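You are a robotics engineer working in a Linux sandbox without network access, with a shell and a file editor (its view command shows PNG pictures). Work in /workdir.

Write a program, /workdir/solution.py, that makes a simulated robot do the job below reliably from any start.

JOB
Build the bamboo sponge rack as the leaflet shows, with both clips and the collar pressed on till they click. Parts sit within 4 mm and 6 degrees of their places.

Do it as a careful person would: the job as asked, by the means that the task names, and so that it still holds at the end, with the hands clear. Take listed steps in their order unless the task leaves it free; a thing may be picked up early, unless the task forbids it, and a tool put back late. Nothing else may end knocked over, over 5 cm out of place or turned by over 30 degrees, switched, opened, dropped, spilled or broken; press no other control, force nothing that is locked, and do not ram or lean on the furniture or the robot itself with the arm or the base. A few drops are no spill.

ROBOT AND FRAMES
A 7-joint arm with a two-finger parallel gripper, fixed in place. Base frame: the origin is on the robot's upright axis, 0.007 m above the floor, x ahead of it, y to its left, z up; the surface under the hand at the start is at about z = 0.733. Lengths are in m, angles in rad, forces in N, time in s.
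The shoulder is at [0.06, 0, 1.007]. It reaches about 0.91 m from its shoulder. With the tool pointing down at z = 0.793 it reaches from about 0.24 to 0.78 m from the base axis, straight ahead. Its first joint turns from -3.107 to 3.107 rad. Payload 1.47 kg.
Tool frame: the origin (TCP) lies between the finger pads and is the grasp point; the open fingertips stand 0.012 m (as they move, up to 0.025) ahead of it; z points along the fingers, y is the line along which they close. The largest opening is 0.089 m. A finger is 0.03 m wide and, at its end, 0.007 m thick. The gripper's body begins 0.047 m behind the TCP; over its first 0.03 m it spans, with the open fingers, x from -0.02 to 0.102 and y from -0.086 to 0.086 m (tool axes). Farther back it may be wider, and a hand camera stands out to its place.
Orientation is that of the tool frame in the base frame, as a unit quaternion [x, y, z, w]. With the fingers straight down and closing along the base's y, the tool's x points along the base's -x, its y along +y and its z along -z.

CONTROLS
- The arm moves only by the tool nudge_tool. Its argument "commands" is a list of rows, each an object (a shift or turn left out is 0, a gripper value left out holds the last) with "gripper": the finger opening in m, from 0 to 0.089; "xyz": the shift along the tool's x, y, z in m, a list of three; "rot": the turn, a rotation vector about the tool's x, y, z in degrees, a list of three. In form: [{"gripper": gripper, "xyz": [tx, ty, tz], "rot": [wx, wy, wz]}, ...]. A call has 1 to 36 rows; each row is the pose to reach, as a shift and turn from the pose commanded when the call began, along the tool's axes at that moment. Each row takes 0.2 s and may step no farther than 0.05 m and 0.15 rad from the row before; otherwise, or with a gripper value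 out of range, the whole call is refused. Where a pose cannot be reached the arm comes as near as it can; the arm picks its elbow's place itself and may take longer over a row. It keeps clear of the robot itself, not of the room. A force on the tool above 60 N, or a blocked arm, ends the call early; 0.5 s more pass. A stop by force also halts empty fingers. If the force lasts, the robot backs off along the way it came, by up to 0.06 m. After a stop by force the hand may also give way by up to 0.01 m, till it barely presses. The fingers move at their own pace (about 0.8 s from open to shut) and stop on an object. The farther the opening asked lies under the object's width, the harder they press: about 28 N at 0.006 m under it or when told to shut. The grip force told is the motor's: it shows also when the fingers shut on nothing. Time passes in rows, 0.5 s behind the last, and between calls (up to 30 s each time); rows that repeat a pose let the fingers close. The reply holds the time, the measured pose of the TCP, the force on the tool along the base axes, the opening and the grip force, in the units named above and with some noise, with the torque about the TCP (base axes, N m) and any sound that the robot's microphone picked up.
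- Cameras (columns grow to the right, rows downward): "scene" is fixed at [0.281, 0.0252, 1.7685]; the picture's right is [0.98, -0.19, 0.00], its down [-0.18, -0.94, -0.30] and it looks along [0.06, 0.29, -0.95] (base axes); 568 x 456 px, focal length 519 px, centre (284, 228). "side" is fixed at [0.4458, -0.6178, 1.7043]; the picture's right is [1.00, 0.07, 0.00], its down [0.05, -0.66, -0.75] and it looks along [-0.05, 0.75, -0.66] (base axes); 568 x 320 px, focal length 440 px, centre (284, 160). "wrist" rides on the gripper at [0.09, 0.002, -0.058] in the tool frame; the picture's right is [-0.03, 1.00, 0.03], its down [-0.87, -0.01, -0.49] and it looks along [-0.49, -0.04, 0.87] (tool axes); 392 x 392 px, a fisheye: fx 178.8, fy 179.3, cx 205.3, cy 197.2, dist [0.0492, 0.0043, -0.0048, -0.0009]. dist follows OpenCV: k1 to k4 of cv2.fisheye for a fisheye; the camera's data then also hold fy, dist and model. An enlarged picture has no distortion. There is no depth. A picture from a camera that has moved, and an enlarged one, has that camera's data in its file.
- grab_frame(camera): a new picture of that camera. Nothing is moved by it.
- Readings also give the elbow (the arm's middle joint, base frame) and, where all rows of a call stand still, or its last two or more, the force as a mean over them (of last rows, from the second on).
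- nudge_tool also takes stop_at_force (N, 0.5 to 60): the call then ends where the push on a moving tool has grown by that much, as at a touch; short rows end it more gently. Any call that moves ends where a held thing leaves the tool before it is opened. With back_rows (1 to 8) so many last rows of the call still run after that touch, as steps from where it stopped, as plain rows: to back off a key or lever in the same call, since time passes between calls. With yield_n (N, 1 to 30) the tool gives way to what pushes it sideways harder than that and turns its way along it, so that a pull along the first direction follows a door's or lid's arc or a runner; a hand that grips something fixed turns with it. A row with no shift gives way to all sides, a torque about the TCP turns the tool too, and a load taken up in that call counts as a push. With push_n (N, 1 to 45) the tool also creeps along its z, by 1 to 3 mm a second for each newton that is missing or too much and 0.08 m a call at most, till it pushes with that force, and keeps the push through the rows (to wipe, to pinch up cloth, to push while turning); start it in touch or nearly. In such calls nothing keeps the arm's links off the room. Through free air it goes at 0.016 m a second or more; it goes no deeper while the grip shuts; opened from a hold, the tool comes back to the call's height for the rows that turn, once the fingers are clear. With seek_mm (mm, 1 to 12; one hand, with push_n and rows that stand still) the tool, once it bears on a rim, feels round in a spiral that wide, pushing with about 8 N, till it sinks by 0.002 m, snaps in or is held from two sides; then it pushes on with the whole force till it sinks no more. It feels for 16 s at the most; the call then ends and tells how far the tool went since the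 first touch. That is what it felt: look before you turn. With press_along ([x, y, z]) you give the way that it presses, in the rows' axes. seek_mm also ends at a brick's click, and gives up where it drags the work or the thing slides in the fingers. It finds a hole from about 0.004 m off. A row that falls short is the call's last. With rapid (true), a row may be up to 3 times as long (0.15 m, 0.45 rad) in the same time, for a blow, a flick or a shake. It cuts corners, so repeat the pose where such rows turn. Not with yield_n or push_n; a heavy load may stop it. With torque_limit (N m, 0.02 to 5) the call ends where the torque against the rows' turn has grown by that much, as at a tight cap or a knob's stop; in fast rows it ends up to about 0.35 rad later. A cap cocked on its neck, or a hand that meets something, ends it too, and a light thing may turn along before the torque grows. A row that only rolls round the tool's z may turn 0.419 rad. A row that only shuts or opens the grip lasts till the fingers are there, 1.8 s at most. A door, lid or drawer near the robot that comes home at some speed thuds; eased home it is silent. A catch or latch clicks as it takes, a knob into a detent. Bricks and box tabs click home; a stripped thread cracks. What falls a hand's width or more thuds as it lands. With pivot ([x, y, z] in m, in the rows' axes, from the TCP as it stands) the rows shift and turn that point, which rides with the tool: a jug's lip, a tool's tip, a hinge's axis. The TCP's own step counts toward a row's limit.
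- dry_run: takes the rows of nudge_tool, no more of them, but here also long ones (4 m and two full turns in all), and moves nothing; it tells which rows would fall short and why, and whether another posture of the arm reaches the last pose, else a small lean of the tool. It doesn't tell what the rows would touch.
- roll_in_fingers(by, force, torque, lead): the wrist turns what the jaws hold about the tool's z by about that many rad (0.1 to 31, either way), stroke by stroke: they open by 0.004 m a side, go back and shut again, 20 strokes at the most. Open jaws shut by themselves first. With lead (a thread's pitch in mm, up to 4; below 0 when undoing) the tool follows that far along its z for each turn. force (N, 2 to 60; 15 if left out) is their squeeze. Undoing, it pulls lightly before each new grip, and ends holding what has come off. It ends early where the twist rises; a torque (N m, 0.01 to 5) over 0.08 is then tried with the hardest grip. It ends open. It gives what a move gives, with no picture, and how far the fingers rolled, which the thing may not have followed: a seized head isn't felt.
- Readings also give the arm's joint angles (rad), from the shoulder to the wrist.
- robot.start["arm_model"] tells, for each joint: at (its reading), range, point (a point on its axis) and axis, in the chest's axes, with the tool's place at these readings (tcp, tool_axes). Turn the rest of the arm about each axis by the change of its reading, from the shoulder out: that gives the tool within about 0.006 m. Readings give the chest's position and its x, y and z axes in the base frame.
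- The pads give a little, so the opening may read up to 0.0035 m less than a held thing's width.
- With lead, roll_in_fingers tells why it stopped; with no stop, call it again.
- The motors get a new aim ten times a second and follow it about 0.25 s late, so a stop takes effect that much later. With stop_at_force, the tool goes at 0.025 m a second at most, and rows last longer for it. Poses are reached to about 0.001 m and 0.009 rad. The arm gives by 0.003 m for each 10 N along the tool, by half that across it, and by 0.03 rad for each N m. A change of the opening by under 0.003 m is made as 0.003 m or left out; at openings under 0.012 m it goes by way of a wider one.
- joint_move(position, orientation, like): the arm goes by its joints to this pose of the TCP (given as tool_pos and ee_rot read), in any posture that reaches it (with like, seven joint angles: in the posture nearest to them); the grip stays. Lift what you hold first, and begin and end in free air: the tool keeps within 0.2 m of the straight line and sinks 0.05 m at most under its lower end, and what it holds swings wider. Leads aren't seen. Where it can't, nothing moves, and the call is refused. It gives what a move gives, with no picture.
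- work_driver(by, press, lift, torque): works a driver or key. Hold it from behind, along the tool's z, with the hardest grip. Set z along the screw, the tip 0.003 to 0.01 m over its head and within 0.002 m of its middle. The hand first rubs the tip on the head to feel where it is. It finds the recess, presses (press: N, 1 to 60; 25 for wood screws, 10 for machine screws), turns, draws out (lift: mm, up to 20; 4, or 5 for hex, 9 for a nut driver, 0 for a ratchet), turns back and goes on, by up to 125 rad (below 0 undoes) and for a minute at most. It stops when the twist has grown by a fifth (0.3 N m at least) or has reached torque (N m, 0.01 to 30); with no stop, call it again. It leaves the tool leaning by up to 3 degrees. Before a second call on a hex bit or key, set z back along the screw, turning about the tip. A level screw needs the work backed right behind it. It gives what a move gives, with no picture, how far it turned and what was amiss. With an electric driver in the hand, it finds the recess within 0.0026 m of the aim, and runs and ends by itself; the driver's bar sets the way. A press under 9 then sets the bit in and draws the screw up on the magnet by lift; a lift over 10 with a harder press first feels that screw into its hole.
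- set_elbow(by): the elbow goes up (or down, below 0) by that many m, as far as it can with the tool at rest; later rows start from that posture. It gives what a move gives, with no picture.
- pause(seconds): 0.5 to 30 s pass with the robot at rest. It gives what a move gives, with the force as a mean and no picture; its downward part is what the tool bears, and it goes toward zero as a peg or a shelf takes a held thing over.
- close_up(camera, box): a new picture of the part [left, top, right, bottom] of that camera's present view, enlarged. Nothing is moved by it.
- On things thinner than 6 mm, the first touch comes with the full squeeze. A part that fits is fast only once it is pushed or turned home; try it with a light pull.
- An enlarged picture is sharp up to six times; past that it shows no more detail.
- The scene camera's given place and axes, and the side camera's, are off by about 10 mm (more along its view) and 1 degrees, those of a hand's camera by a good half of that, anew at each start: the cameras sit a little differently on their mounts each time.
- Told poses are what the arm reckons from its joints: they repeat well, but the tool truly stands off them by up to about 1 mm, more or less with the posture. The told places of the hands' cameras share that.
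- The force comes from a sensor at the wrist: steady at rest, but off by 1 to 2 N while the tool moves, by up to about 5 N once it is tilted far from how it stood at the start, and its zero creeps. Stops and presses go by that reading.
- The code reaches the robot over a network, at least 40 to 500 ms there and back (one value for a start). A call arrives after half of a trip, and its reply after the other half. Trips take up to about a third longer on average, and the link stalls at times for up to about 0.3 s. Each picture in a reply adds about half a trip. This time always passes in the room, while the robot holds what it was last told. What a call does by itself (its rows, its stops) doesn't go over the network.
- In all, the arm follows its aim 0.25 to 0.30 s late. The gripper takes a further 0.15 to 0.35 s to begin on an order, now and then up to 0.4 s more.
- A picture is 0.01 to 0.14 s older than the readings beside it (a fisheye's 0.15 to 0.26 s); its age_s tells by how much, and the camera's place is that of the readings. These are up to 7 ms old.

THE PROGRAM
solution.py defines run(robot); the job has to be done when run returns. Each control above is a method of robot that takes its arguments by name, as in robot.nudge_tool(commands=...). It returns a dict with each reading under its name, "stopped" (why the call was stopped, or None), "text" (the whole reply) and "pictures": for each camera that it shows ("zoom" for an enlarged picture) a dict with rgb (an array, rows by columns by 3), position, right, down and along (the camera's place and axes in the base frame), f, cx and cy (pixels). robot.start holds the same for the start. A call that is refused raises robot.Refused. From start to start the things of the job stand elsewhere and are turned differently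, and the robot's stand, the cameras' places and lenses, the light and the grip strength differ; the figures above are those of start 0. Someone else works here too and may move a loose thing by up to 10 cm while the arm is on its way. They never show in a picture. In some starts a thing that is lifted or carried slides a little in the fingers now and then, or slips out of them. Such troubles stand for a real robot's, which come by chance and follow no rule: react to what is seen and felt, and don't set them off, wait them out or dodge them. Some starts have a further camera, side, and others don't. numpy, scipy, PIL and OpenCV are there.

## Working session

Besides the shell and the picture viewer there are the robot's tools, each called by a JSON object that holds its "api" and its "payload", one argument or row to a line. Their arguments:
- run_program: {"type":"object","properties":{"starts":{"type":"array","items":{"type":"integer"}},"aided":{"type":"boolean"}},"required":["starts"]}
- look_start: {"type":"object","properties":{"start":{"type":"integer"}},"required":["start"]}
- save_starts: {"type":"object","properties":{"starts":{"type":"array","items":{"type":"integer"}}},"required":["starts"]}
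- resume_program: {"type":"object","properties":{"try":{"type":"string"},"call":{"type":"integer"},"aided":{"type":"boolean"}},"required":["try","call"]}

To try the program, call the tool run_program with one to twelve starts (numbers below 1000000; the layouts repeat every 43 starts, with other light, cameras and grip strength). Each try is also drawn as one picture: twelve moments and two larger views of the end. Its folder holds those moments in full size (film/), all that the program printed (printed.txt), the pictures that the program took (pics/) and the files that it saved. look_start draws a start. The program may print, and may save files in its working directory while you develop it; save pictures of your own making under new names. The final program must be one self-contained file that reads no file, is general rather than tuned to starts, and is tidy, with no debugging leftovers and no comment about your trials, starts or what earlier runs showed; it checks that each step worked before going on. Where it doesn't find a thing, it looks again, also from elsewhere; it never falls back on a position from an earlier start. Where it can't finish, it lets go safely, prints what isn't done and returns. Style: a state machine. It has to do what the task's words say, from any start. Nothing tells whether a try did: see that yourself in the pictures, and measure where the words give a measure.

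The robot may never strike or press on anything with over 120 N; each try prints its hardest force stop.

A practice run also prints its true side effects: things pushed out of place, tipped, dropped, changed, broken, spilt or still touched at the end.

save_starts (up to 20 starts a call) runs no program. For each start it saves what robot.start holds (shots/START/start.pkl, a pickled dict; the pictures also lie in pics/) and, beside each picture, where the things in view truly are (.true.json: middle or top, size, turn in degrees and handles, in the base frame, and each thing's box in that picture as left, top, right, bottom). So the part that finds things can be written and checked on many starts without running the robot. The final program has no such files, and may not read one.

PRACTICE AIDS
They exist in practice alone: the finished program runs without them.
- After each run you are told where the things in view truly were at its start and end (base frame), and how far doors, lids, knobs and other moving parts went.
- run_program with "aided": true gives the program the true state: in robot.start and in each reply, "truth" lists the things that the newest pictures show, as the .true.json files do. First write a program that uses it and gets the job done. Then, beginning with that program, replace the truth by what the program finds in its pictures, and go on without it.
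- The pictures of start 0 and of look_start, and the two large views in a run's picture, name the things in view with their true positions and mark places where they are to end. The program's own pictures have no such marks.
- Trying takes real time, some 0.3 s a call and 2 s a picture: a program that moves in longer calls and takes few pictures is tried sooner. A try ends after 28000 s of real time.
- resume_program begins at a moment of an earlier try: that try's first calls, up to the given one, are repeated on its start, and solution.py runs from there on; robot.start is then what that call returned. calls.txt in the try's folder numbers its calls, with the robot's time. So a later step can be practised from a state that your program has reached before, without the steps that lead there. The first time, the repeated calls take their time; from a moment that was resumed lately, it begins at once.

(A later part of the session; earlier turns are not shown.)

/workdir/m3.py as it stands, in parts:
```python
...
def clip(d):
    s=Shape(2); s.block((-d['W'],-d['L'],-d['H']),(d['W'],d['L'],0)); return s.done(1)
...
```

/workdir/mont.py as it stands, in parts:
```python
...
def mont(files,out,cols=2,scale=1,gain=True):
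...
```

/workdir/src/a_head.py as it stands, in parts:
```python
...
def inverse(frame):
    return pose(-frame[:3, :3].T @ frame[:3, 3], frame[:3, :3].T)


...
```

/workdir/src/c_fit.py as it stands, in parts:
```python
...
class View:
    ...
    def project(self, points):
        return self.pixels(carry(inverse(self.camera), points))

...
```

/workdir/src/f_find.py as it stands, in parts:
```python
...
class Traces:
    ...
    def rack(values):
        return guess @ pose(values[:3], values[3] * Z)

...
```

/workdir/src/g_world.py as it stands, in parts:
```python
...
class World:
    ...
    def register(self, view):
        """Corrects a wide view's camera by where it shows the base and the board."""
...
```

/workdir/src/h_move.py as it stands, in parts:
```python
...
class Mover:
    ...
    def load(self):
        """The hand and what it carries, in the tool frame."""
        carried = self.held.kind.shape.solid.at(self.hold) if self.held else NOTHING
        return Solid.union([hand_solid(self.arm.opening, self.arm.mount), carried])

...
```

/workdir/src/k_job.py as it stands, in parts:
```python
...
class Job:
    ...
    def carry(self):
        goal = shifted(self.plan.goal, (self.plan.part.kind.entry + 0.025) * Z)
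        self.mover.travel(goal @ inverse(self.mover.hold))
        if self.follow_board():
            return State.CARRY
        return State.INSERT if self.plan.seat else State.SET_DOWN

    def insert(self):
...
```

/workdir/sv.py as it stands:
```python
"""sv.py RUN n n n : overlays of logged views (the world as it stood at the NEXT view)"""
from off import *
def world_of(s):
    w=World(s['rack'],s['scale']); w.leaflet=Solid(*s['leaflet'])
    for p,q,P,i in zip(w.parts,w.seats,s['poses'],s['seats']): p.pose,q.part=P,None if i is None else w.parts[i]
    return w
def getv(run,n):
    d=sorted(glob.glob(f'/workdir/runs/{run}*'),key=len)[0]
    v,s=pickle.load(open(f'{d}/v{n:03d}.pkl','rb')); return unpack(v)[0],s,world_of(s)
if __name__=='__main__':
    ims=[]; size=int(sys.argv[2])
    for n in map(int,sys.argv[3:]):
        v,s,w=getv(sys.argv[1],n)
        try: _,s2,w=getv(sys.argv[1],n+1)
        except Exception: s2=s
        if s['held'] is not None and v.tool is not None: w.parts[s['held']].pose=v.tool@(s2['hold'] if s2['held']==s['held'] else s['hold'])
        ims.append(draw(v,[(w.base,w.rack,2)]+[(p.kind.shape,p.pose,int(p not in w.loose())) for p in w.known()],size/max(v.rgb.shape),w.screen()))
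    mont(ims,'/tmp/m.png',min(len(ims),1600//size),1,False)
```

```bash
cd /workdir && grep -n "def rail_drift" -A 62 src/g_world.py; grep -n "def calliper" -B2 -A 28 src/i_grasp.py; cat nu.sh; cat /tmp/t2.py; ./nu.sh 034_start13 | cut -c1-900
```

```text
318:    def rail_drift(self, views):
319-        """How far the rail has slid along itself, by where its caps end against the wood behind them; or None."""
320-        place, slides = self.rack @ self.rail.place, np.linspace(-10, 10, 101) * MM
321-        steps = np.zeros(len(slides))
322-        for view in views:
323-            side = np.sign(carry(inverse(place), view.eye)[0])
324-            for past, y in itertools.product(np.linspace(-4, 4, 16), (-4, -2, 0, 2, 4)):
325-                point = np.array([side * (RAIL_END + past), y, 0]) * self.scale * MM
326-                pixels = np.float32(view.project(carry(place, point + slides[:, None] * X)))
327-                steps += np.sign(past) * cv2.remap(view.tinted("wood"), pixels[None], None, cv2.INTER_LINEAR)[0] / 40
328-        return slides[steps.argmax()] if steps.max() > 0.3 * len(views) else None
329-
330-    def refresh(self, views):
331-        for part in self.loose():
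332-            self.recheck(part, views)
333-        for seat in self.seats:
334-            if seat.part:
335-                if seat in self.clips:
336-                    self.clip_drift(seat, views)
337-                self.verify(seat, views)
338-
339-    def _accept(self, kind, finds, least):
340-        """Gives lost parts the surest of the finds that rest on something and overlap nothing."""
341-        for find in sorted(finds, key=lambda find: -find.sure - 0.06 * find.pose[2, 2]):
342-            if self.lost(kind) and find.sure > least:
343-                resting = -0.003 < kind.shape.solid.at(find.pose).gap(self.solid()) < 0.006
344-                if resting and all(distance(find.pose, part.pose) > 0.005 for part in self.known()):
345-                    self.lost(kind)[0].pose = find.pose
346-
347-    def _pursue(self, kind, leads, view, views):
348-        """Follows up the first few leads that are not inside something; gives what was found."""
349-        finds, tried, most = [], [], 3 + 3 * len(self.lost(kind))
350-        for lead in leads:
351-            body = kind.shape.solid.at(shifted(lead, 0.004 * along_sight(view, lead)[:, 2]))
352-            if body.gap(self.solid()) > -0.008 and sum(body.gap(other) < -0.004 for other in tried) < 3:
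353-                tried.append(body)
354-                finds.append(self._follow_up(self.lost(kind)[0], lead, view, views))
355-                self._accept(kind, finds[-1:], SURE)
356-            if not self.lost(kind) or len(tried) == most:
357-                break
358-        return finds
359-
360-    def search(self, views, area):
361-        """Looks for the lost parts: first in their seats, then as they lie on level ground, then in any attitude."""
362-        for seat in self.open_seats():
363-            for part in self.lost(seat.kind)[:1]:
364-                find = self.refit(part, self.rack @ seat.place, views, [2 * MM] * 3 + [0.025] * 3, tries=80)
365-                self._accept(seat.kind, [find], SURE)
366-        finds = {kind: [] for kind in self.kinds.values()}
367-        for kind in finds:
368-            for rest, view in itertools.product(kind.rests, views):
369-                tall = carry(pose(turn=rest.turn), kind.shape.corners)[:, 2].max() > 0.03
370-                if self.lost(kind) and (view is views[0] or not tall):
371-                    finds[kind] += self._pursue(kind, self._leads(kind, rest, view, area), view, views)
372-        for kind in finds:
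373-            if self.lost(kind):
374-                finds[kind] += self._pursue(kind, self._odd_leads(kind, views, area), views[0], views)
375-        for least, kind in itertools.product((0.52, 0.47, LIKELY), finds):
376-            self._accept(kind, finds[kind], least)
377-
378-
216-        return None
217-
218:    def calliper(self, side):
219-        """A pose and an opening that just span one end of the rack, from the rail's cap to inside the clip or panel.
220-
221-        The hand slants outward, so that one finger reaches down to the cap and the other stays over the rail.
222-        """
223-        world = self.world
224-        clip, place = world.clips[side > 0], world.rack @ world.rail.place
225-        x, _, z = np.abs((clip.place - world.rail.place)[:3, 3]) / (world.scale * MM)
226-        edge = (x - 9.15, 0, z + 7.7) if world.occupant(clip) else (x - 5, 0, z)
227-        outer, inner = carry(place, np.array([(RAIL_END, 0, 3), edge]) * (side, 1, 1) * world.scale * MM)
228-        clutter = world.clutter(but=[world.rail.part, world.occupant(clip), clip.on[0].part])
229-        for lean, yaw in itertools.product((0, 0.2, -0.2, 0.4, -0.4), (QUARTER, -QUARTER)):
230-            tip = pose(outer, (place @ pose(turn=side * 0.26 * Y))[:3, :3] @ pointing_down(yaw, lean))
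231-            span = carry(inverse(tip), inner)[1]
232-            tool = tip @ pose((0, span / 2, 1.7 * MM - fingertip(abs(span))))
233-            (joints,), (room,) = self._postures(tool[None], HOVER)
234-            if room > JOINT_ROOM and self._crowding(tool, joints, abs(span), clutter, [CALLIPER_PLAY])[0] < np.inf:
235-                return tool, abs(span)
236-        return None, 0.0
237-
238-    def hemmed_in(self):
239-        """The parts that the growing rack would leave little room to take when their turn comes."""
240-        world, parts = self.world, []
241-        with world.imagined():
242-            for seat in world.open_seats():
243-                spare = [part for part in world.loose() if part.kind is seat.kind]
244-                if spare:
245-                    part = max(spare, key=lambda part: part.solid.gap(world.site, 0.12))
246-                    if part.solid.gap(world.site, 0.12) < 0.12 and seat is not world.seats[0]:
#!/bin/bash
# nu.sh RUN : true-up / nudge / press history
for f in runs/$1*/log.txt; do echo -n "${f:5:13}: "; awk '/^== /{s=$2; if(s=="TRUE_UP")printf " T%d(",$6; if(s=="NUDGE")printf " N"; if(s=="PRESS")printf " P"; if(s=="REFASTEN")printf " REF"; if(s=="INSPECT")printf " INSP"; if(s=="FINISH")printf " FIN"} s=="TRUE_UP"&&/drift rail clip/{printf "%s ",$NF} s=="TRUE_UP"&&/drift cloth/{printf "r%s)",$NF} /heard: snap/{printf "+snap"} /heard: pop/{printf "+POP"} /CLOSEUP/{printf "+CU"} END{print ""}' $f; done
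import sys; sys.path.insert(0,'/workdir')
from sv import *
import re
ims=[]
for a in sys.argv[1:]:
    r,k=a.split(':'); L=open(f'runs/{r}/log.txt').read().split('== TRUE_UP')[int(k)].split('== ')[0]
    ns=list(map(int,re.findall(r'view (\d+) wrist',L))); w=getv(r,ns[0])[2]; V=[getv(r,n)[0] for n in ns]
    for v,e in zip(V,(-1,1)):
        w.register(v); print(carry(inverse(w.rack@w.seats[6].place),v.eye)*1e3,end=' ')
        p=carry(w.rack@w.seats[6].place,np.array([e*97,0,0])*MM*w.scale); u=v.project(p); size=260; k=size/2/(28*MM*v.focal/carry(inverse(v.camera),p)[2])
        im=cv2.warpAffine(v.rgb,np.c_[k*np.eye(2),size/2-k*u],(int(size),)*2,flags=cv2.INTER_CUBIC).astype(float); im=(np.clip(im/np.percentile(im,99),0,1)*255).astype('uint8')
        for x in (96,104.5):
            for y in (-13,13): cv2.circle(im,tuple((k*(v.project(carry(w.rack@w.seats[6].place,np.array([e*x,y,0])*MM*w.scale))-u)+size/2).astype(int)),2,(255,0,0),-1)
        ims.append(im)
mont(ims,'/tmp/m.png',6,1,False)
034_start13/l:  T496(rNone) N T524(rNone) N T554(rNone) P+snap+POP T596(rNone) N T625(rNone) N T653(rNone) P+snap+POP T694(rNone) N T723(rNone) N T752(rNone) P+snap+POP T796(rNone) N T825(rNone) N T852(rNone) P+snap+POP T893(rNone) N T922(rNone) N T949(rNone) REF+snap+POP T995(rNone) T1050(rNone) N T1077(rNone) N T1104(rNone) P+snap T1144(rNone) N T1171(rNone) N T1198(rNone) T1256(rNone) N T1286(rNone) N T1314(rNone) T1363(rNone) N T1394(rNone) N T1423(rNone) P+snap T1498(rNone) N T1527(rNone) N T1557(rNone) INSP T1582(rNone) N T1611(rNone) N T1641(rNone) FIN
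```

```bash
cd /workdir && python3 /tmp/t2.py 034_start13:1 034_start13:3 034_start13:6 034_start13:19 034_start19:1 034_start19:2 2>&1 | tail -3; ./nu.sh 034_start19; grep -n "def tinted" -A 28 src/*.py | cut -d- -f3- ; grep -n "def clip_drift" -A 14 src/g_world.py
```

```text
[-92.56 -74.59 168.5 ] [103.12 -76.31 168.23] [-92.34 -75.66 167.85] [103.09 -76.56 167.42] [-91.09 -75.43 168.02] [103.39 -76.1  167.64] [-92.77 -76.04 168.54] [102.98 -77.   167.66] [-96.85 -76.63 172.51] [108.51 -76.92 173.13] [-97.52 -76.41 173.08] [107.91 -77.14 172.98] 034_start19/l:  T484(r-2.4)0.3 0.0  N T513(r-0.6)-0.8 0.0  P+snap+POP T546(r-0.2)-0.3 0.0  P+snap+POP T578(r0.0)0.6 0.0  P+snap T608(r-0.4)0.0 0.0  T665(r0.2)0.1 -0.4  P+snap T696(r1.0)-0.1 0.2  T750(r0.4)-0.1 0.2  T801(r0.4)-0.1 0.2  P+snap T876(r0.2)-0.2 0.1  INSP T905(r0.2)-0.2 0.3  FIN
src/c_fit.py:46:    def tinted(self, tint):
        """How well each pixel's colour suits the tint, from 0 to 1."""
        if tint not in self._tints:
            red, green, blue = cv2.split(np.log(cv2.blur(self.rgb, (3, 3)).astype(np.float32) + 4))
            warmth, tealness = red - blue, np.minimum(green, blue + 0.1) - red
            plain = 0.45 - np.maximum(warmth, 2 * tealness)
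            margin = {"teal": tealness - 0.2, "wood": warmth - 0.3, "white": plain, "metal": plain + 0.1,
                      "dark": np.minimum(plain, np.percentile(green, 85) - green - 0.15)}[tint]
            self._tints[tint] = np.clip(0.5 + margin / 0.2, 0, 1).astype(np.float32)
        return self._tints[tint]

    def edges_near(self, pixels, normals, reach, count):
        """Offsets along the normals, and strengths from 0 to 1, of the clearest edges about each pixel."""
        steps = np.arange(-reach - 1, reach + 2)
        normals = normals.astype(np.float32)[:, None]
        along = normals[..., ::-1] * np.float32([-1, 1])
        line = (pixels[:, None] + steps[:, None] * normals).astype(np.float32)
        du, dv = [sum(cv2.remap(slope, line + k * along, None, cv2.INTER_LINEAR) for k in (-1.5, 0, 1.5)) / 3
                  for slope in self.slopes]
        rise = np.linalg.norm(du * normals[..., :1] + dv * normals[..., 1:], axis=2)
        skew = np.linalg.norm(du * along[..., :1] + dv * along[..., 1:], axis=2)[:, 1:-1]
        before, here, after = rise[:, :-2], rise[:, 1:-1], rise[:, 2:]
        clear = np.where((here > before) & (here >= after), np.maximum(here - 1.5 * skew - 0.5 * self.faint, 0), 0)
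        offsets = steps[1:-1] + 0.5 * (after - before) / np.maximum(2 * here - before - after, 1e-6)
        best = np.argsort(-clear, axis=1)[:, :count]
        clear = np.take_along_axis(clear, best, 1)
        offsets = np.where(clear > 0, np.take_along_axis(offsets, best, 1), 0)
        return offsets.astype(np.float32), (clear / (clear + self.faint)).astype(np.float32)

307:    def clip_drift(self, seat, views):
308-        """Follows the clip at a seat, whose panel may lean; tells how far it is from its place, along the rack."""
309-        part, place = self.occupant(seat), self.rack @ seat.place
310-        if part is None:
311-            return 0.0
312-        find = max((self.refit(part, place @ pose(slide * MM * X), views, [MM] * 3 + [0.01] * 3)
313-                    for slide in range(-8, 9, 2)), key=SURENESS)
314-        drift = (inverse(place) @ find.pose)[0, 3] if find.sure > 0.3 else 0.0
315-        part.pose = place @ pose(drift * X)
316-        return drift
317-
318-    def rail_drift(self, views):
319-        """How far the rail has slid along itself, by where its caps end against the wood behind them; or None."""
320-        place, slides = self.rack @ self.rail.place, np.linspace(-10, 10, 101) * MM
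321-        steps = np.zeros(len(slides))
```

View /tmp/m.png

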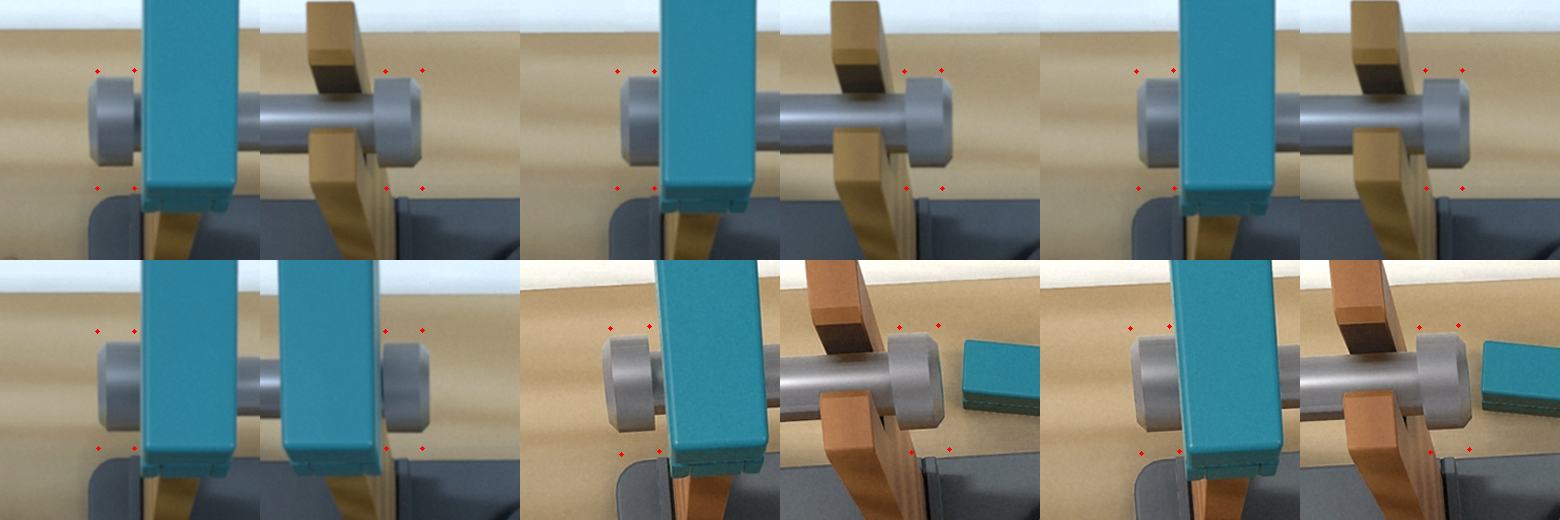

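```bash
cd /workdir && for r in 034_start13 034_start19; do echo "#### $r"; awk '/^== /{s=$2; if(s=="PRESS"){n++; print}} s=="PRESS"&&!/^== /&&(n<=3||n==5){print}' runs/$r/log.txt | grep -v "view\|board\|swing" | cut -c1-170 | awk '/PRESS/||/nudge|glide|heard/' | head -60; done
```

```text
#### 034_start13
== PRESS real 673 sim 562.2
      t 588.9 at [-120.1   55.5  176.1] F [-1.1 -2.4 30.6] w 0.0  ['heard: snap']
      t 594.9 at [-119.5   55.7  197.2] F [ 0.6 -0.2  0.1] w 0.0  ['heard: pop']
== PRESS real 764 sim 661.0
      t 687.5 at [-121.7   54.7  176.1] F [-1.1 -2.8 29.8] w 0.0  ['heard: snap']
      t 693.4 at [-121.3   55.2  196.7] F [0.8 0.  0.4] w 0.0  ['heard: pop']
== PRESS real 857 sim 760.6
      t 788.7 at [-119.9   55.1  176.3] F [ 0.3 -1.4 32.5] w 0.0  ['heard: snap']
      t 794.9 at [-120.3   55.5  197.2] F [ 0.3 -0.7  0.2] w 0.0  ['heard: pop']
== PRESS real 948 sim 860.0
== PRESS real 1173 sim 1112.6
      t 1137.0 at [ 40.4  55.2 176.3] F [ 0.6 -0.2 27.4] w 0.0  ['heard: snap']
== PRESS real 1477 sim 1475.1
#### 034_start19
== PRESS real 612 sim 521.4
      t 540.0 at [-126.2   58.5  184.5] F [-1.6 -1.   5.7] w 0.0  ['heard: snap']
      t 544.8 at [-125.9   57.8  202. ] F [-0.7  0.8  0.3] w 0.0  ['heard: pop']
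== PRESS real 646 sim 554.5
      t 571.9 at [-126.1   58.5  184.5] F [-1.8 -0.3  5.9] w 0.0  ['heard: snap']
      t 576.7 at [-125.6   57.7  201.6] F [-1.   0.7  0.2] w 0.0  ['heard: pop']
== PRESS real 679 sim 586.6
      t 601.6 at [-125.2   57.3  184.2] F [-1.5  0.5  1.2] w 0.0 STOP stopped in row 18: touch ['heard: snap']
== PRESS real 755 sim 674.7
== PRESS real 914 sim 855.4
      t 870.4 at [110.2  43.2 141.6] F [-2.3  0.7  7.4] w 30.0  ['heard: snap']
```

```bash
cd /workdir && cat dev_log.py; ls runs/034_start13 | grep -v "^v[0-9]\|^state" 
```

```text
# ---- dev hooks
import time, pickle, os
np.set_printoptions(precision=1, suppress=True, linewidth=170)
LOG = open('log.txt', 'w'); T0 = time.time(); J = [None]; N = [0]
def log(*a): print(*a, file=LOG, flush=True)
def rel(a, b):
    R = J[0].world.rack[:3, :3].T
    return f"{R @ (b[:3,3]-a[:3,3])*1e3}{np.degrees(R @ turn_of(b @ inverse(a)))}"
def pack(o):
    if isinstance(o, View): return dict(rgb=o.rgb, f=o.focal, cx=o.centre[0]+.5, cy=o.centre[1]+.5, camera=o.camera, blind=(o.blind.frames, o.blind.halves), tool=o.tool)
    if isinstance(o, (list, tuple)): return [pack(x) for x in o]
    if isinstance(o, dict): return {k: pack(x) for k, x in o.items()}
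    return o
def snapshot():
    j = J[0]; w = j.world; ix = lambda L, x: L.index(x) if x in L else None
    return dict(rack=w.rack, scale=w.scale, poses=[p.pose for p in w.parts], seats=[ix(w.parts, s.part) for s in w.seats], leaflet=(w.leaflet.frames, w.leaflet.halves),
                errors=j.arm.errors, clicks=j.arm.clicks, origin=j.origin, held=ix(w.parts, j.mover.held), hold=j.mover.hold, opening=j.arm.opening, aim=j.arm.aim, joints=j.arm.joints, mount=j.arm.mount,
                plan=j.plan and tuple(j.plan._replace(part=ix(w.parts, j.plan.part), seat=ix(w.seats, j.plan.seat))))
def hook(cls, name, after=None, before=None):
    old = getattr(cls, name)
    def new(self, *a, **k):
        b = before(self, *a, **k) if before else None
        r = old(self, *a, **k)
        if after: after(self, r, b, *a, **k)
        return r
    setattr(cls, name, new)
def b_step(self, state):
    J[0] = self; log(f"== {state.name} real {time.time()-T0:.0f} sim {self.arm.reading['time_s']:.1f}")
    pickle.dump((state.name, snapshot()), open(f"state_{self.arm.reading['time_s']:07.1f}_{state.name}.pkl", 'wb')) if state.name in ('CHOOSE','SURVEY','INSERT','INSPECT') else None
def a_step(self, r, b, state):
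    w = self.world
    if r is State.RECOVER: log('   TROUBLE')
    if state is State.SURVEY: log('   ' + '; '.join(f"{p.kind.name[-6:]} " + ('LOST' if p.pose is None else f"{(inverse(w.rack)@p.pose)[:3,3]*1e3}T{np.degrees(np.arccos(np.clip(p.pose[2,2],-1,1))):.0f}") for p in w.parts if p not in [s.part for s in w.seats]))
    if r is State.APPROACH:
        p = self.plan; log(f"   PLAN {p.part.kind.name} seat {w.seats.index(p.seat) if p.seat else None} cost {p.cost:.1f} from {(inverse(w.rack)@p.part.pose)[:3,3]*1e3} to {(inverse(w.rack)@p.goal)[:3,3]*1e3} w {p.width*1e3:.0f} open {p.opening*1e3:.0f} lean {np.degrees([lean_of(T@inverse(p.hold)) for T in (p.part.pose,p.goal)])} tcp {inverse(p.hold)[:3,3]*1e3}")
hook(Job, 'step', a_step, b_step)
def a_look(self, r, b, name, *a, **k):
    if r and J[0]:
        N[0] += 1; pickle.dump((pack(r), snapshot()), open(f'v{N[0]:03d}.pkl', 'wb')); log(f'   view {N[0]} {name} {r[0].rgb.shape[:2]}')
hook(Arm, 'look', a_look)
def a_note(self, r, b, reply, steady):
    extra = [l for l in reply['text'].split('\n') if l.strip() and not l.startswith(('time_s','tool_pos','ee_rot','ft_','mean force','grip_w','finger_f','joint ang','elbow','chest','joints allow','stopped in row'))] + [(k, reply[k]) for k in reply if 'sound' in k]
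    log(f"      t {reply['time_s']:.1f} at {(inverse(J[0].world.rack)@self.tool)[:3,3]*1e3} F {np.array(reply['ft_force'])} w {reply['grip_width']*1e3:.1f} {'STOP '+reply['stopped'].replace('the force on the tool changed by as much as was asked','touch').split(';')[0] if reply['stopped'] else ''} {str(extra or '')[:150]}")
hook(Arm, '_note', a_note)
hook(World, 'recheck', lambda s, r, b, part, views: log(f"   recheck {part.kind.name} sure {r.sure:.2f} n {r.count} moved {rel(b, part.kind.nearest(r.pose,b))}"), lambda s, part, views: part.pose)
hook(World, 'locate', lambda s, r, b, seat, views, p: log(f"   locate sure {r.sure:.2f} n {r.count} off {rel(s.rack@seat.place, r.pose)}" + (f" part-seat {rel(seat.kind.nearest(r.pose,p.pose), p.pose)}" if p.pose is not None else '')))
hook(World, '_follow_up', lambda s, r, b, part, *a: log(f"   follow {part.kind.name} sure {r.sure:.2f} n {r.count} at {(inverse(s.rack)@r.pose)[:3,3]*1e3} up {r.pose[2,:3]} real {time.time()-T0:.0f}"))
hook(World, 'compare', lambda s, r, b, part, goal, views, *a: log(f"   verify {part.kind.name} sure {LAST[-2].sure:.2f}/{LAST[-1].sure:.2f} n {r[0].count} offset {r[1]*1e3:.1f} off {rel(goal, part.kind.nearest(r[0].pose,goal))}"))
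SUP = []
_fe = fit_edges
def fit_edges(*a, **k):
    r = _fe(*a, **k); SUP.append(round(r.support, 2)); return r
hook(World, 'board_motion', lambda s, r, b, view: log(f"   board {SUP} {'' if r is None else 'MOVED ' + rel(s.rack, r @ s.rack)}"), lambda s, view: SUP.clear())
LAST = []
hook(World, 'refit', lambda s, r, b, *a, **k: LAST.append(r))
hook(Job, 'see_hold', lambda s, r, b, views: log(f"   hold sure {[round(f.sure,2) for f in LAST]} n {LAST[-1].count} change {(s.mover.hold@inverse(b))[:3,3]*1e3}{np.degrees(turn_of(s.mover.hold@inverse(b)))}"), lambda s, views: (LAST.clear(), s.mover.hold)[1])
hook(Job, 'sits', lambda s, r, b, *a, **k: log(f"   sits {r}"))
hook(World, 'clip_drift', lambda s, r, b, seat, views: log(f'   drift {seat.kind.name} {r*1e3:.1f}'))
hook(World, 'rail_drift', lambda s, r, b, views: log('   drift cloth rail', r and round(r*1e3,1)))
START = int(os.getcwd().split('start')[-1].split('_')[0])
DROPS = eval(open('/workdir/DROPS').read()).get(int(os.getcwd().split('start')[-1].split('_')[0]), []) if os.path.exists('/workdir/DROPS') else []
RNG = np.random.default_rng()
def b_carry(j):
    if j.plan.seat and j.world.seats.index(j.plan.seat) in DROPS:
        DROPS.remove(j.world.seats.index(j.plan.seat)); arm = j.arm
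        goal = shifted(j.plan.goal, (j.plan.part.kind.entry + 0.025) * Z) @ inverse(j.mover.hold)
        a, b = j.mover._route(goal, arm.kinematics.solve(goal[None])[0][0], j.mover.load()); arm.swing(*a)
        q = a[1] + RNG.uniform(.0, .7) * (b[1] - a[1]); arm.swing(arm.kinematics.forward(q[None])[0][0], q)
        q = q + .1 * (b[1] - a[1]); step = inverse(arm.aim) @ arm.kinematics.forward(q[None])[0][0]; step[:3, 3] -= step[:3, 3] @ arm.aim[2, :3] * arm.aim[2, :3]
        step = pose(unit(step[:3, 3]) * .025, unit(turn_of(step)) * min(.14, np.linalg.norm(turn_of(step))))
        arm._note(arm.robot.nudge_tool(commands=[{'xyz': (k * step[:3, 3]).tolist(), 'rot': np.degrees(k * turn_of(step)).tolist(), 'gripper': j.plan.width + .02} for k in (0, 1, 2, 3)]), True); arm._lose_aim(); arm.grip(max(0, j.plan.width - .01)); log('   DROPPED'); raise Trouble('practice drop')
hook(Job, 'carry', None, b_carry)
hook(Job, 'step', lambda s, r, b, state: setattr(s, 'troubles', s.troubles - (len(DROPS) < b)), lambda s, state: len(DROPS))
_run = run
def run(robot):
    if robot.start['time_s'] > 1:
        name, s = pickle.load(open(f'/workdir/resume_{START}.pkl', 'rb')); j = J[0] = Job(robot); w = World(s['rack'], s['scale']); j.adopt(w)
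        j.arm.errors, j.arm.aim, j.arm.mount, j.oriented = s['errors'], s['aim'], s['mount'], True; w.leaflet = Solid(*s['leaflet']); j.adopt(w)
        get = lambda L, i: None if i is None else L[i]
        for p, q, P, i in zip(w.parts, w.seats, s['poses'], s['seats']): p.pose, q.part = P, get(w.parts, i)
        j.arm.clicks = s.get('clicks', sum(s.get('clicked', [])))
        j.origin = s.get('origin')
        j.mover.held, j.mover.hold = get(w.parts, s['held']), s['hold']
        if s['plan']: p = Plan(*s['plan']); j.plan = p._replace(part=get(w.parts, p.part), seat=get(w.seats, p.seat))
        state = State[name]
    else:
        j = J[0] = Job(robot); state = State.ORIENT
    while state is not State.DONE and not os.path.exists('/workdir/STOP') and j.troubles < int(open('/workdir/MAXTROUBLE').read()):
        state = j.step(state)
    print('real', round(time.time()-T0), 'troubles', j.troubles, 'open', len(j.world.open_seats()))
_ai = Arm.__init__
def ai(self, robot):
    cu = robot.close_up
    def close_up(**k):
        r = cu(**k)
        if 'heard' in r['text']: log('   CLOSEUP', re.findall('heard.*', r['text']))
        return r
    try: robot.close_up = close_up
    except Exception as e: log('nohook', e)
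    _ai(self, robot)
Arm.__init__ = ai
calls.txt
film
film.png
log.txt
pics
printed.txt
solution.py
```

```bash
cd /workdir && for a in "034_start13 1" "034_start13 5" "034_start19 1" "034_start19 3"; do set -- $a; echo "#### $a"; awk -v k=$2 '/^== /{s=$2; if(s=="PRESS"){n++}} s=="PRESS"&&n==k&&/ t [0-9]/{print}' runs/$1/log.txt | tail -n +5 | cut -c7-130; done; grep -n "def clip_shape\|def rail_shape\|def panel_shape" -A 24 src/b_parts.py | cut -d- -f2- | head -90
```

```text
#### 034_start13 1
t 576.9 at [-119.7   56.1  177.9] F [0.6 0.3 5. ] w 0.0  
t 578.7 at [-119.6   56.4  177.7] F [-0.6 -0.8  8.9] w 0.0  
t 580.4 at [-119.9   56.6  177.6] F [-1.2 -1.8 13.4] w 0.0  
t 582.1 at [-120.1   56.2  177.6] F [ 0.  -1.1 16.3] w 0.0  
t 583.8 at [-120.3   56.2  177.4] F [-1.2 -1.8 20.7] w 0.0  
t 585.5 at [-120.6   56.   177.5] F [ 0.6 -0.5 23.6] w 0.0  
t 587.2 at [-120.5   55.9  177.3] F [-0.2 -1.2 27. ] w 0.0  
t 588.9 at [-120.1   55.5  176.1] F [-1.1 -2.4 30.6] w 0.0  ['heard: snap']
t 590.6 at [-119.8   55.2  176.1] F [ 0.1 -1.1 33. ] w 0.0  
t 593.2 at [-119.3   55.4  176.9] F [1.  0.2 3.1] w 0.0  
t 594.9 at [-119.5   55.7  197.2] F [ 0.6 -0.2  0.1] w 0.0  ['heard: pop']
t 596.2 at [-119.1   55.   217. ] F [ 0.6 -0.4  0.4] w 0.0  
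#### 034_start13 5
t 1126.7 at [ 40.4  56.4 177.8] F [-0.8 -1.5  5.3] w 0.0  
t 1128.4 at [ 40.4  56.1 177.7] F [-1.1 -1.8 10.2] w 0.0  
t 1130.1 at [ 40.4  55.7 177.6] F [ 0.3 -0.5 12.4] w 0.0  
t 1131.8 at [ 40.4  55.8 177.5] F [-1.  -2.1 16.1] w 0.0  
t 1133.5 at [ 40.4  55.7 177.4] F [-0.7 -1.7 20.9] w 0.0  
t 1135.2 at [ 40.3  55.7 177. ] F [-0.7 -1.6 24.2] w 0.0  
t 1137.0 at [ 40.4  55.2 176.3] F [ 0.6 -0.2 27.4] w 0.0  ['heard: snap']
t 1138.7 at [ 40.4  55.3 176.3] F [-0.5 -1.4 31.4] w 0.0  
t 1141.0 at [ 40.1  55.2 176.7] F [0.9 0.1 2.8] w 0.0  
t 1142.7 at [ 40.   55.7 196.6] F [ 0.3 -0.4 -0.2] w 0.0  
t 1144.1 at [ 39.6  54.7 218.8] F [ 0.1 -0.3  0. ] w 0.0  
#### 034_start19 1
t 537.0 at [-126.    57.9  185.4] F [-1.   0.4  1.2] w 0.0 STOP stopped in row 18: touch 
t 538.3 at [-126.    57.9  185.4] F [-0.8  0.9  1.9] w 0.0  
t 540.0 at [-126.2   58.5  184.5] F [-1.6 -1.   5.7] w 0.0  ['heard: snap']
t 541.7 at [-125.8   58.4  184.4] F [-1.6 -0.4  9.7] w 0.0  
t 543.3 at [-125.9   58.6  184.5] F [-1.6 -0.3  4. ] w 0.0  
t 544.8 at [-125.9   57.8  202. ] F [-0.7  0.8  0.3] w 0.0  ['heard: pop']
t 546.1 at [-125.3   57.7  223.3] F [-0.8  0.8  0.1] w 0.0  
#### 034_start19 3
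t 601.6 at [-125.2   57.3  184.2] F [-1.5  0.5  1.2] w 0.0 STOP stopped in row 18: touch ['heard: snap']
t 602.8 at [-125.2   57.5  184.2] F [-1.6  0.9  0.8] w 0.0  
t 604.5 at [-125.6   57.6  184.1] F [-2.2  0.1  4.6] w 0.0  
t 605.8 at [-125.6   57.6  184.1] F [-1.5  0.6  2.9] w 0.0  
t 607.4 at [-124.5   57.6  203.2] F [-1.5  1.1 -0.1] w 0.0  
t 608.7 at [-124.7   57.8  223.8] F [-1.5  1.2  0.4] w 0.0  
61:def panel_shape():
    shape = Shape(3.0)
    outline = [(-77.8, -70), (77.8, -70), (77.8, 68), (76, 69.9), (FORK + 8.3, 69.9), (FORK + 6.5, 68),
               (FORK + 6.5, 49), (FORK - 6.5, 49), (FORK - 6.5, 68), (FORK - 8.3, 69.9), (40, 69.9), (40, -20.2)]
    for y in NOTCHES:
        outline += [(y + 6.9, -20.2), (y + 4.9, -22.2), (y + 4.9, -28.2),
                    (y - 4.9, -28.2), (y - 4.9, -22.2), (y - 6.9, -20.2)]
        shape.fill((-5, y + 5.9, -28.2), (5, y + 22.1, -20.2))
    shape.prism(outline + [(-77.8, -20.2)], -5, 5, (Y, Z, X))
    shape.fill((-5, -77.8, -28.2), (5, -71.9, -20.2))
    shape.fill((-5, -77.8, -70), (5, 77.8, -28.2))
    shape.fill((-5, 40, -28.2), (5, 77.8, 49))
    shape.fill((-5, 40, 49), (5, FORK - 6.5, 69))
    shape.fill((-5, FORK + 6.5, 49), (5, 77.8, 69))
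    return shape


def slat_shape():
    shape = Shape(3.0)
    outline = [(-102.9, -11)]
    for x in (-85, 85):
        outline += [(x - 7.8, -11), (x - 5.8, -9), (x - 5.8, -3), (x + 5.8, -3), (x + 5.8, -9), (x + 7.8, -11)]
        shape.fill((x * 1.08, -4.45, -11), (x * 1.21, 4.45, -3))
    shape.prism(outline + [(102.9, -11), (102.9, 11), (-102.9, 11)], -4.45, 4.45, (X, Z, Y))
    shape.fill((-102.9, -4.45, -3), (102.9, 4.45, 11))
-
90:def rail_shape():
    shape = Shape(3.0, softness=1.8)
    along = pose(turn=np.pi / 2 * Y)
    half = [(6, 96), (8.9, 96), (8.9, RAIL_END), (0, RAIL_END)]
    shape.lathe([(radius, -height) for radius, height in half[::-1]] + half, along)
    for radius, low, high in ((6, -96, 96), (8.9, -RAIL_END, -96), (8.9, 96, RAIL_END)):
        shape.fill_rod(radius, low, high, along)
    return shape


100:def clip_shape():
    shape = Shape(2.0, softness=1.4)
    roof = CLIP_DEPTH - 8
    for x, y, top in ((9.15, 23.05, 7.7), (5.4, 19.4, roof)):
        shape.prism([(-x, -y), (x, -y), (x, y), (-x, y)], -7.9, top)
    shape.fill((-9.15, -23.05, roof), (9.15, 23.05, 7.7))
    for side in (-1, 1):
        shape.fill((side * 5.4, -23.05, -7.9), (side * 9.15, 23.05, roof + 1))
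        shape.fill((-9.15, side * 19.4, -7.9), (9.15, side * 23.05, roof + 1))
    shape.mouth = [[(side * x, y, -7.9) for side in (-1, 1) for y in range(-16, 17, 2)] for x in (7.3, 2.5)]
    return shape


def holder_shape(height):
    shape = Shape(2.5)
    top = height / 2
    shape.lathe([(0, 0.5 - top), (25.05, 0.5 - top), (25.05, top - 0.2), (21.6, top - 0.8), (21.6, 0)])
    shape.fill_tube(21.6, 25.05, 0.5 - top, top - 0.8)
    shape.fill_rod(23, 0.5 - top, 4 - top)
    shape.mouth = [[carry(turn, (x, 0, top - 0.8)) for turn in turns_about(Z, range(0, 360, 10))] for x in (23.5, 17)]
    return shape


def collar_shape():
    shape = Shape(2.5)
```

```bash
cd /workdir && ls runs | tail -30 | tr '\n' ' '; echo; ./nu.sh 034 | grep -v start13 | cut -c1-700;  ./nu.sh 033 | cut -c1-600; python3 - <<'E'
import json,glob
for s in (13,19):
    f=glob.glob(f'shots/{s}/pics/*scene*.true.json')[0]; d=json.load(open(f))
    d=d if isinstance(d,list) else d.get('things',d)
    for t in d:
        if any(k in str(t.get('name')) for k in ('rail','panel')): print({k:v for k,v in t.items() if k!='box'})
E
```

```text
023_start16 023_start17 023_start19 023_start2 024_start17 025_start12 025_start14 025_start15 025_start4 025_start5 025_start53 025_start59 025_start7 025_start8 025_start9 026_start7 027_start8 028_start7 029_start8 030_start7 031_start4 034_start11 034_start13 034_start17 034_start19 034_start50 034_start59 034_start8 034_start9 035_start59 
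034_start11/l:  T435(r-0.6)-0.2 0.0  P+snap T471(r-1.2)-0.3 0.0  T519(r-1.2)-0.3 0.4  P+snap T550(r-1.0)-0.2 0.4  T602(r-1.0)-0.3 0.7  T659(r0.4)-0.3 0.6  P+snap T740(r-0.2)-0.1 0.5  INSP T763(r0.2)-0.4 0.3  FIN
034_start17/l:  T465(r0.6)-0.4 0.0  P+snap T510(r5.6)4.9 0.0  N T537(r-1.0)-0.1 0.0  T592(r-0.8)-0.2 -0.5  P+snap T640(r0.0)-0.0 -0.2  T693(r0.0)-0.1 0.2  T741(r0.4)-0.3 0.3  P+snap T822(r-0.2)-0.2 0.2  INSP T846(r-0.2)-0.2 0.0  FIN
034_start19/l:  T484(r-2.4)0.3 0.0  N T513(r-0.6)-0.8 0.0  P+snap+POP T546(r-0.2)-0.3 0.0  P+snap+POP T578(r0.0)0.6 0.0  P+snap T608(r-0.4)0.0 0.0  T665(r0.2)0.1 -0.4  P+snap T696(r1.0)-0.1 0.2  T750(r0.4)-0.1 0.2  T801(r0.4)-0.1 0.2  P+snap T876(r0.2)-0.2 0.1  INSP T905(r0.2)-0.2 0.3  FIN
034_start50/l:  T473(r-0.6)-0.6 0.0  P+snap T511(r-0.6)-0.5 0.0  T565(r-1.0)-0.5 1.4  P+snap+POP T603(r-2.0)-0.4 1.1  N T630(r-0.2)-0.2 0.8  P+snap T667(r0.2)-0.3 0.8  T722(r-0.2)-0.4 0.9  T769(r-0.4)-0.3 0.9  P+snap T845(r0.4)-0.3 0.6  INSP T870(r-0.2)-0.3 0.7  FIN
034_start59/l: 
034_start8/lo:  T466(r1.6)-0.4 0.0  N T494(r-0.6)-0.1 0.0  P+snap T530(r-0.8)-0.4 0.0  T584(r-0.6)-0.2 0.7  P+snap T629(r-1.0)0.2 0.7  T690(r-1.0)0.0 0.6  T742(r-0.8)0.0 0.6  P+snap T824(r0.2)-0.2 0.7  INSP T849(r-0.2)-0.2 0.7  FIN
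034_start9/lo:  T746(r1.4)0.1 0.0  N T772(r-1.0)0.2 0.0  P+snap T808(r-0.8)-0.1 0.0  T861(r-0.4)-0.1 0.9  P+snap T898(r-2.4)-1.4 -1.2  N+POP+snap T925(r-2.4)-1.6 -1.7  N+POP T952(r0.2)-0.3 1.0  REF+snap+POP T1027(r-4.8)0.4 0.3  N T1053(r0.0)-0.4 1.0  T1111(r0.4)-0.3 0.7  T1168(r0.4)-0.3 0.6  P+snap T1297(r0.8)-0.3 0.6  INSP T1320(r0.8)-0.3 0.6  FIN
033*/log.txt: 
{'name': 'end panel', 'centre': [0.588, 0.353, 0.814], 'size': [0.009, 0.146, 0.131], 'yaw': 141.0, 'tilt': 0, 'foot_top_z': [0.749, 0.88]}
{'name': 'end panel', 'centre': [0.633, 0.329, 0.814], 'size': [0.009, 0.146, 0.131], 'yaw': 142.0, 'tilt': 0, 'foot_top_z': [0.749, 0.88]}
{'name': 'cloth rail', 'centre': [0.17, 0.704, 0.757], 'size': [0.196, 0.017, 0.017], 'yaw': -134.0, 'tilt': 9, 'foot_top_z': [0.748, 0.767]}
{'name': 'rail clip', 'centre': [0.372, 0.34, 0.756], 'size': [0.018, 0.044, 0.015], 'yaw': -143.0, 'tilt': 0, 'foot_top_z': [0.749, 0.764]}
{'name': 'rail clip', 'centre': [0.3, 0.399, 0.756], 'size': [0.018, 0.044, 0.015], 'yaw': -17.0, 'tilt': 0, 'foot_top_z': [0.749, 0.764]}
{'name': 'end panel', 'centre': [0.616, 0.291, 0.824], 'size': [0.01, 0.153, 0.137], 'yaw': 132.0, 'tilt': 0, 'foot_top_z': [0.756, 0.893]}
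{'name': 'end panel', 'centre': [0.66, 0.236, 0.824], 'size': [0.01, 0.153, 0.137], 'yaw': 134.0, 'tilt': 0, 'foot_top_z': [0.756, 0.893]}
{'name': 'cloth rail', 'centre': [0.216, 0.668, 0.764], 'size': [0.206, 0.018, 0.018], 'yaw': -138.0, 'tilt': 9, 'foot_top_z': [0.754, 0.775]}
{'name': 'rail clip', 'centre': [0.589, 0.407, 0.764], 'size': [0.018, 0.046, 0.016], 'yaw': 33.0, 'tilt': 0, 'foot_top_z': [0.756, 0.771]}
{'name': 'rail clip', 'centre': [0.518, 0.191, 0.764], 'size': [0.018, 0.046, 0.016], 'yaw': -49.0, 'tilt': 0, 'foot_top_z': [0.756, 0.771]}awk: fatal: cannot open file `runs/033*/log.txt' for reading: No such file or directory
```

```bash
cd /workdir && cat res.py; cat /tmp/dev_x.py | tail -30; python3 res.py 034_start13 | tr '\n' ' ' | cut -c1-900; echo; python3 res.py 034_start19 | tr '\n' ' ' | cut -c1-900
```

```text
import sys,glob,shutil,re
d=sorted(glob.glob(f'runs/{sys.argv[1]}*'))[0]
S=sorted(glob.glob(d+'/state_*.pkl'))
if len(sys.argv)<3: print(' '.join(s.split('state_')[1][:-4].lstrip('0') for s in S)); sys.exit()
f=[s for s in S if sys.argv[2] in s.split('state_')[1]][0]; shutil.copy(f,'resume_%s.pkl'%d.split('start')[-1].split('_')[0]); t=float(f.split('state_')[1].split('_')[0])
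L=open(d+'/calls.txt').read().split('\n')
for l in L:
    m=re.search(r'([\d.]+) ?s',l)
    if m and abs(float(m.group(1))-t)<2: print(l[:110])
    for side in (-1, 1):
        x = np.mean(SLOTS) + side * RAIL_END
        if j.mover.view(w.spot(x, -22, 310), 0, (90, 60, 120, 0, 180), (25, 35, 15, 45)):
            views += j.overview("wrist", (x - 130, -90), (x + 130, 150), tiles=2)
    c = [w.clip_drift(s, views) * 1e3 for s in w.clips]; r = w.rail_drift(views) * 1e3
    T = j.arm.robot.grab_frame(camera='wrist')['truth']; T = T['things'] if isinstance(T, dict) else T
    xs = lambda n: sorted(carry(inverse(w.rack @ w.rail.place), np.array(t['centre']))[0] * 1e3 for t in T if t['name'] == n)
    print(tag, j.arm.sound, 't', round(j.arm.reading['time_s']), 'seen', np.array([*c, r]), 'true', np.array([x - np.sign(x) * 85 * w.scale for x in xs('rail clip')] + xs('cloth rail'))); j.arm.sound = None
    return r * MM
def gauge(j, side):
    w, arm = j.world, j.arm; t = np.radians(15); place = w.rack @ w.rail.place
    A = carry(place, np.array([side * RAIL_END, 0, 3]) * w.scale * MM); B = carry(place, np.array([side * (85 - 9.15), 0, 23.7]) * w.scale * MM)
    R = (w.rack @ pose(turn=side * t * Y))[:3, :3] @ pointing_down(QUARTER)
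    width = abs((A - B) @ R[:, 1]); u = R[:, 1] * np.sign((A - B) @ R[:, 1])
    tool = pose(A - u * width / 2 + R[:, 2] * (1.7 * MM - fingertip(width)), R)
    j.mover.travel(tool @ pose(-0.05 * Z), opening=width + 0.022)
    arm.glide(tool, 2 * CREEP, touch=5); arm.grip(width, True); arm.grip(width + 0.022); arm.glide(tool @ pose(-0.05 * Z), 0.01)
def twist(j, d, strokes=(1, -1, 1, -1, 1, -1, 0), lift=0.7, angle=.25):
    w, arm = j.world, j.arm; seat = w.rail; plan = j.planner.to_seat(seat.part, seat); tool = seat.part.pose @ plan.grasp
    j.mover.travel(j.planner.hover(tool, seat.part), opening=plan.opening); j.reach_for(tool, seat.part); arm.grip(plan.width - 3 * MM, True)
    way = w.rack[:3, 0]; arm.glide(shifted(tool, lift * MM * Z), CREEP)
    for k, s in enumerate(strokes):
        arm.glide(shifted(turned(tool, s * angle * way, seat.part.pose[:3, 3]), lift * MM * Z + d * way * min(1, (k + .5) / 4.5)), 0.006)
    arm.glide(shifted(tool, d * way), CREEP); arm.grip(plan.opening); arm.glide(j.planner.hover(arm.aim, seat.part), 0.01)
def inspect(j):
    r = measure(j, 'first')
    for side in (1, -1, 1) if START == 4 else (-1, 1):
        gauge(j, side); r = measure(j, f'gauge{side}')
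    return State.DONE
Job.inspect = inspect
34.1_SURVEY 50.9_CHOOSE 106.5_INSERT 122.2_CHOOSE 150.1_INSERT 166.8_CHOOSE 202.0_INSERT 228.0_CHOOSE 262.1_INSERT 295.0_CHOOSE 331.9_INSERT 352.1_CHOOSE 385.8_INSERT 407.4_CHOOSE 432.9_INSERT 450.9_CHOOSE 480.1_INSERT 1003.7_CHOOSE 1031.2_INSERT 1206.3_CHOOSE 1235.8_INSERT 1321.8_CHOOSE 1348.4_INSERT 1431.7_CHOOSE 1460.3_INSERT 1565.0_CHOOSE 1565.0_INSPECT 

38.1_SURVEY 56.6_CHOOSE 113.2_INSERT 130.4_CHOOSE 163.9_INSERT 180.5_CHOOSE 222.5_INSERT 239.9_CHOOSE 273.5_INSERT 290.2_CHOOSE 324.0_INSERT 342.5_CHOOSE 375.6_INSERT 391.4_CHOOSE 420.5_INSERT 438.4_CHOOSE 469.0_INSERT 617.0_CHOOSE 649.9_INSERT 706.1_CHOOSE 735.3_INSERT 760.3_CHOOSE 786.9_INSERT 811.0_CHOOSE 840.2_INSERT 886.9_CHOOSE 886.9_INSPECT 
```

```bash
cd /workdir && cat > /tmp/t3.py <<'E'
import sys; sys.path.insert(0,'/workdir')
from sv import *
import re
ims=[]
for a in sys.argv[1:]:
    r,k,e=a.split(':'); e=int(e); r='034_start'+r if '_' not in r else r; L=open(f'runs/{r}/log.txt').read().split('== TRUE_UP')[int(k)].split('== ')[0]
    ns=list(map(int,re.findall(r'view (\d+) wrist',L))); w=getv(r,ns[0])[2]; v=getv(r,ns[e>0])[0]
    w.register(v)
    p=carry(w.rack@w.seats[6].place,np.array([e*95,0,0])*MM*w.scale); u=v.project(p); size=240; k=size/2/(14*MM*v.focal/carry(inverse(v.camera),p)[2])
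    im=cv2.warpAffine(v.rgb,np.c_[k*np.eye(2),size/2-k*u],(int(size),)*2,flags=cv2.INTER_CUBIC).astype(float); im=(np.clip(im/np.percentile(im,99),0,1)*255).astype('uint8')
    cv2.putText(im,a[-8:],(3,15),0,.5,(255,0,0),1); ims.append(im)
mont(ims,'/tmp/m.png',6,1,False)
E
python3 /tmp/t3.py 13:3:-1 13:6:-1 19:2:-1 19:3:-1 50:3:1 13:1:-1 19:4:-1 11:1:-1 17:1:-1 50:1:-1 8:2:-1 9:2:-1 11:3:1 17:4:1 19:6:1 50:5:1 8:4:1 9:4:1 2>&1 | tail -3
```

```text
(no output)
```

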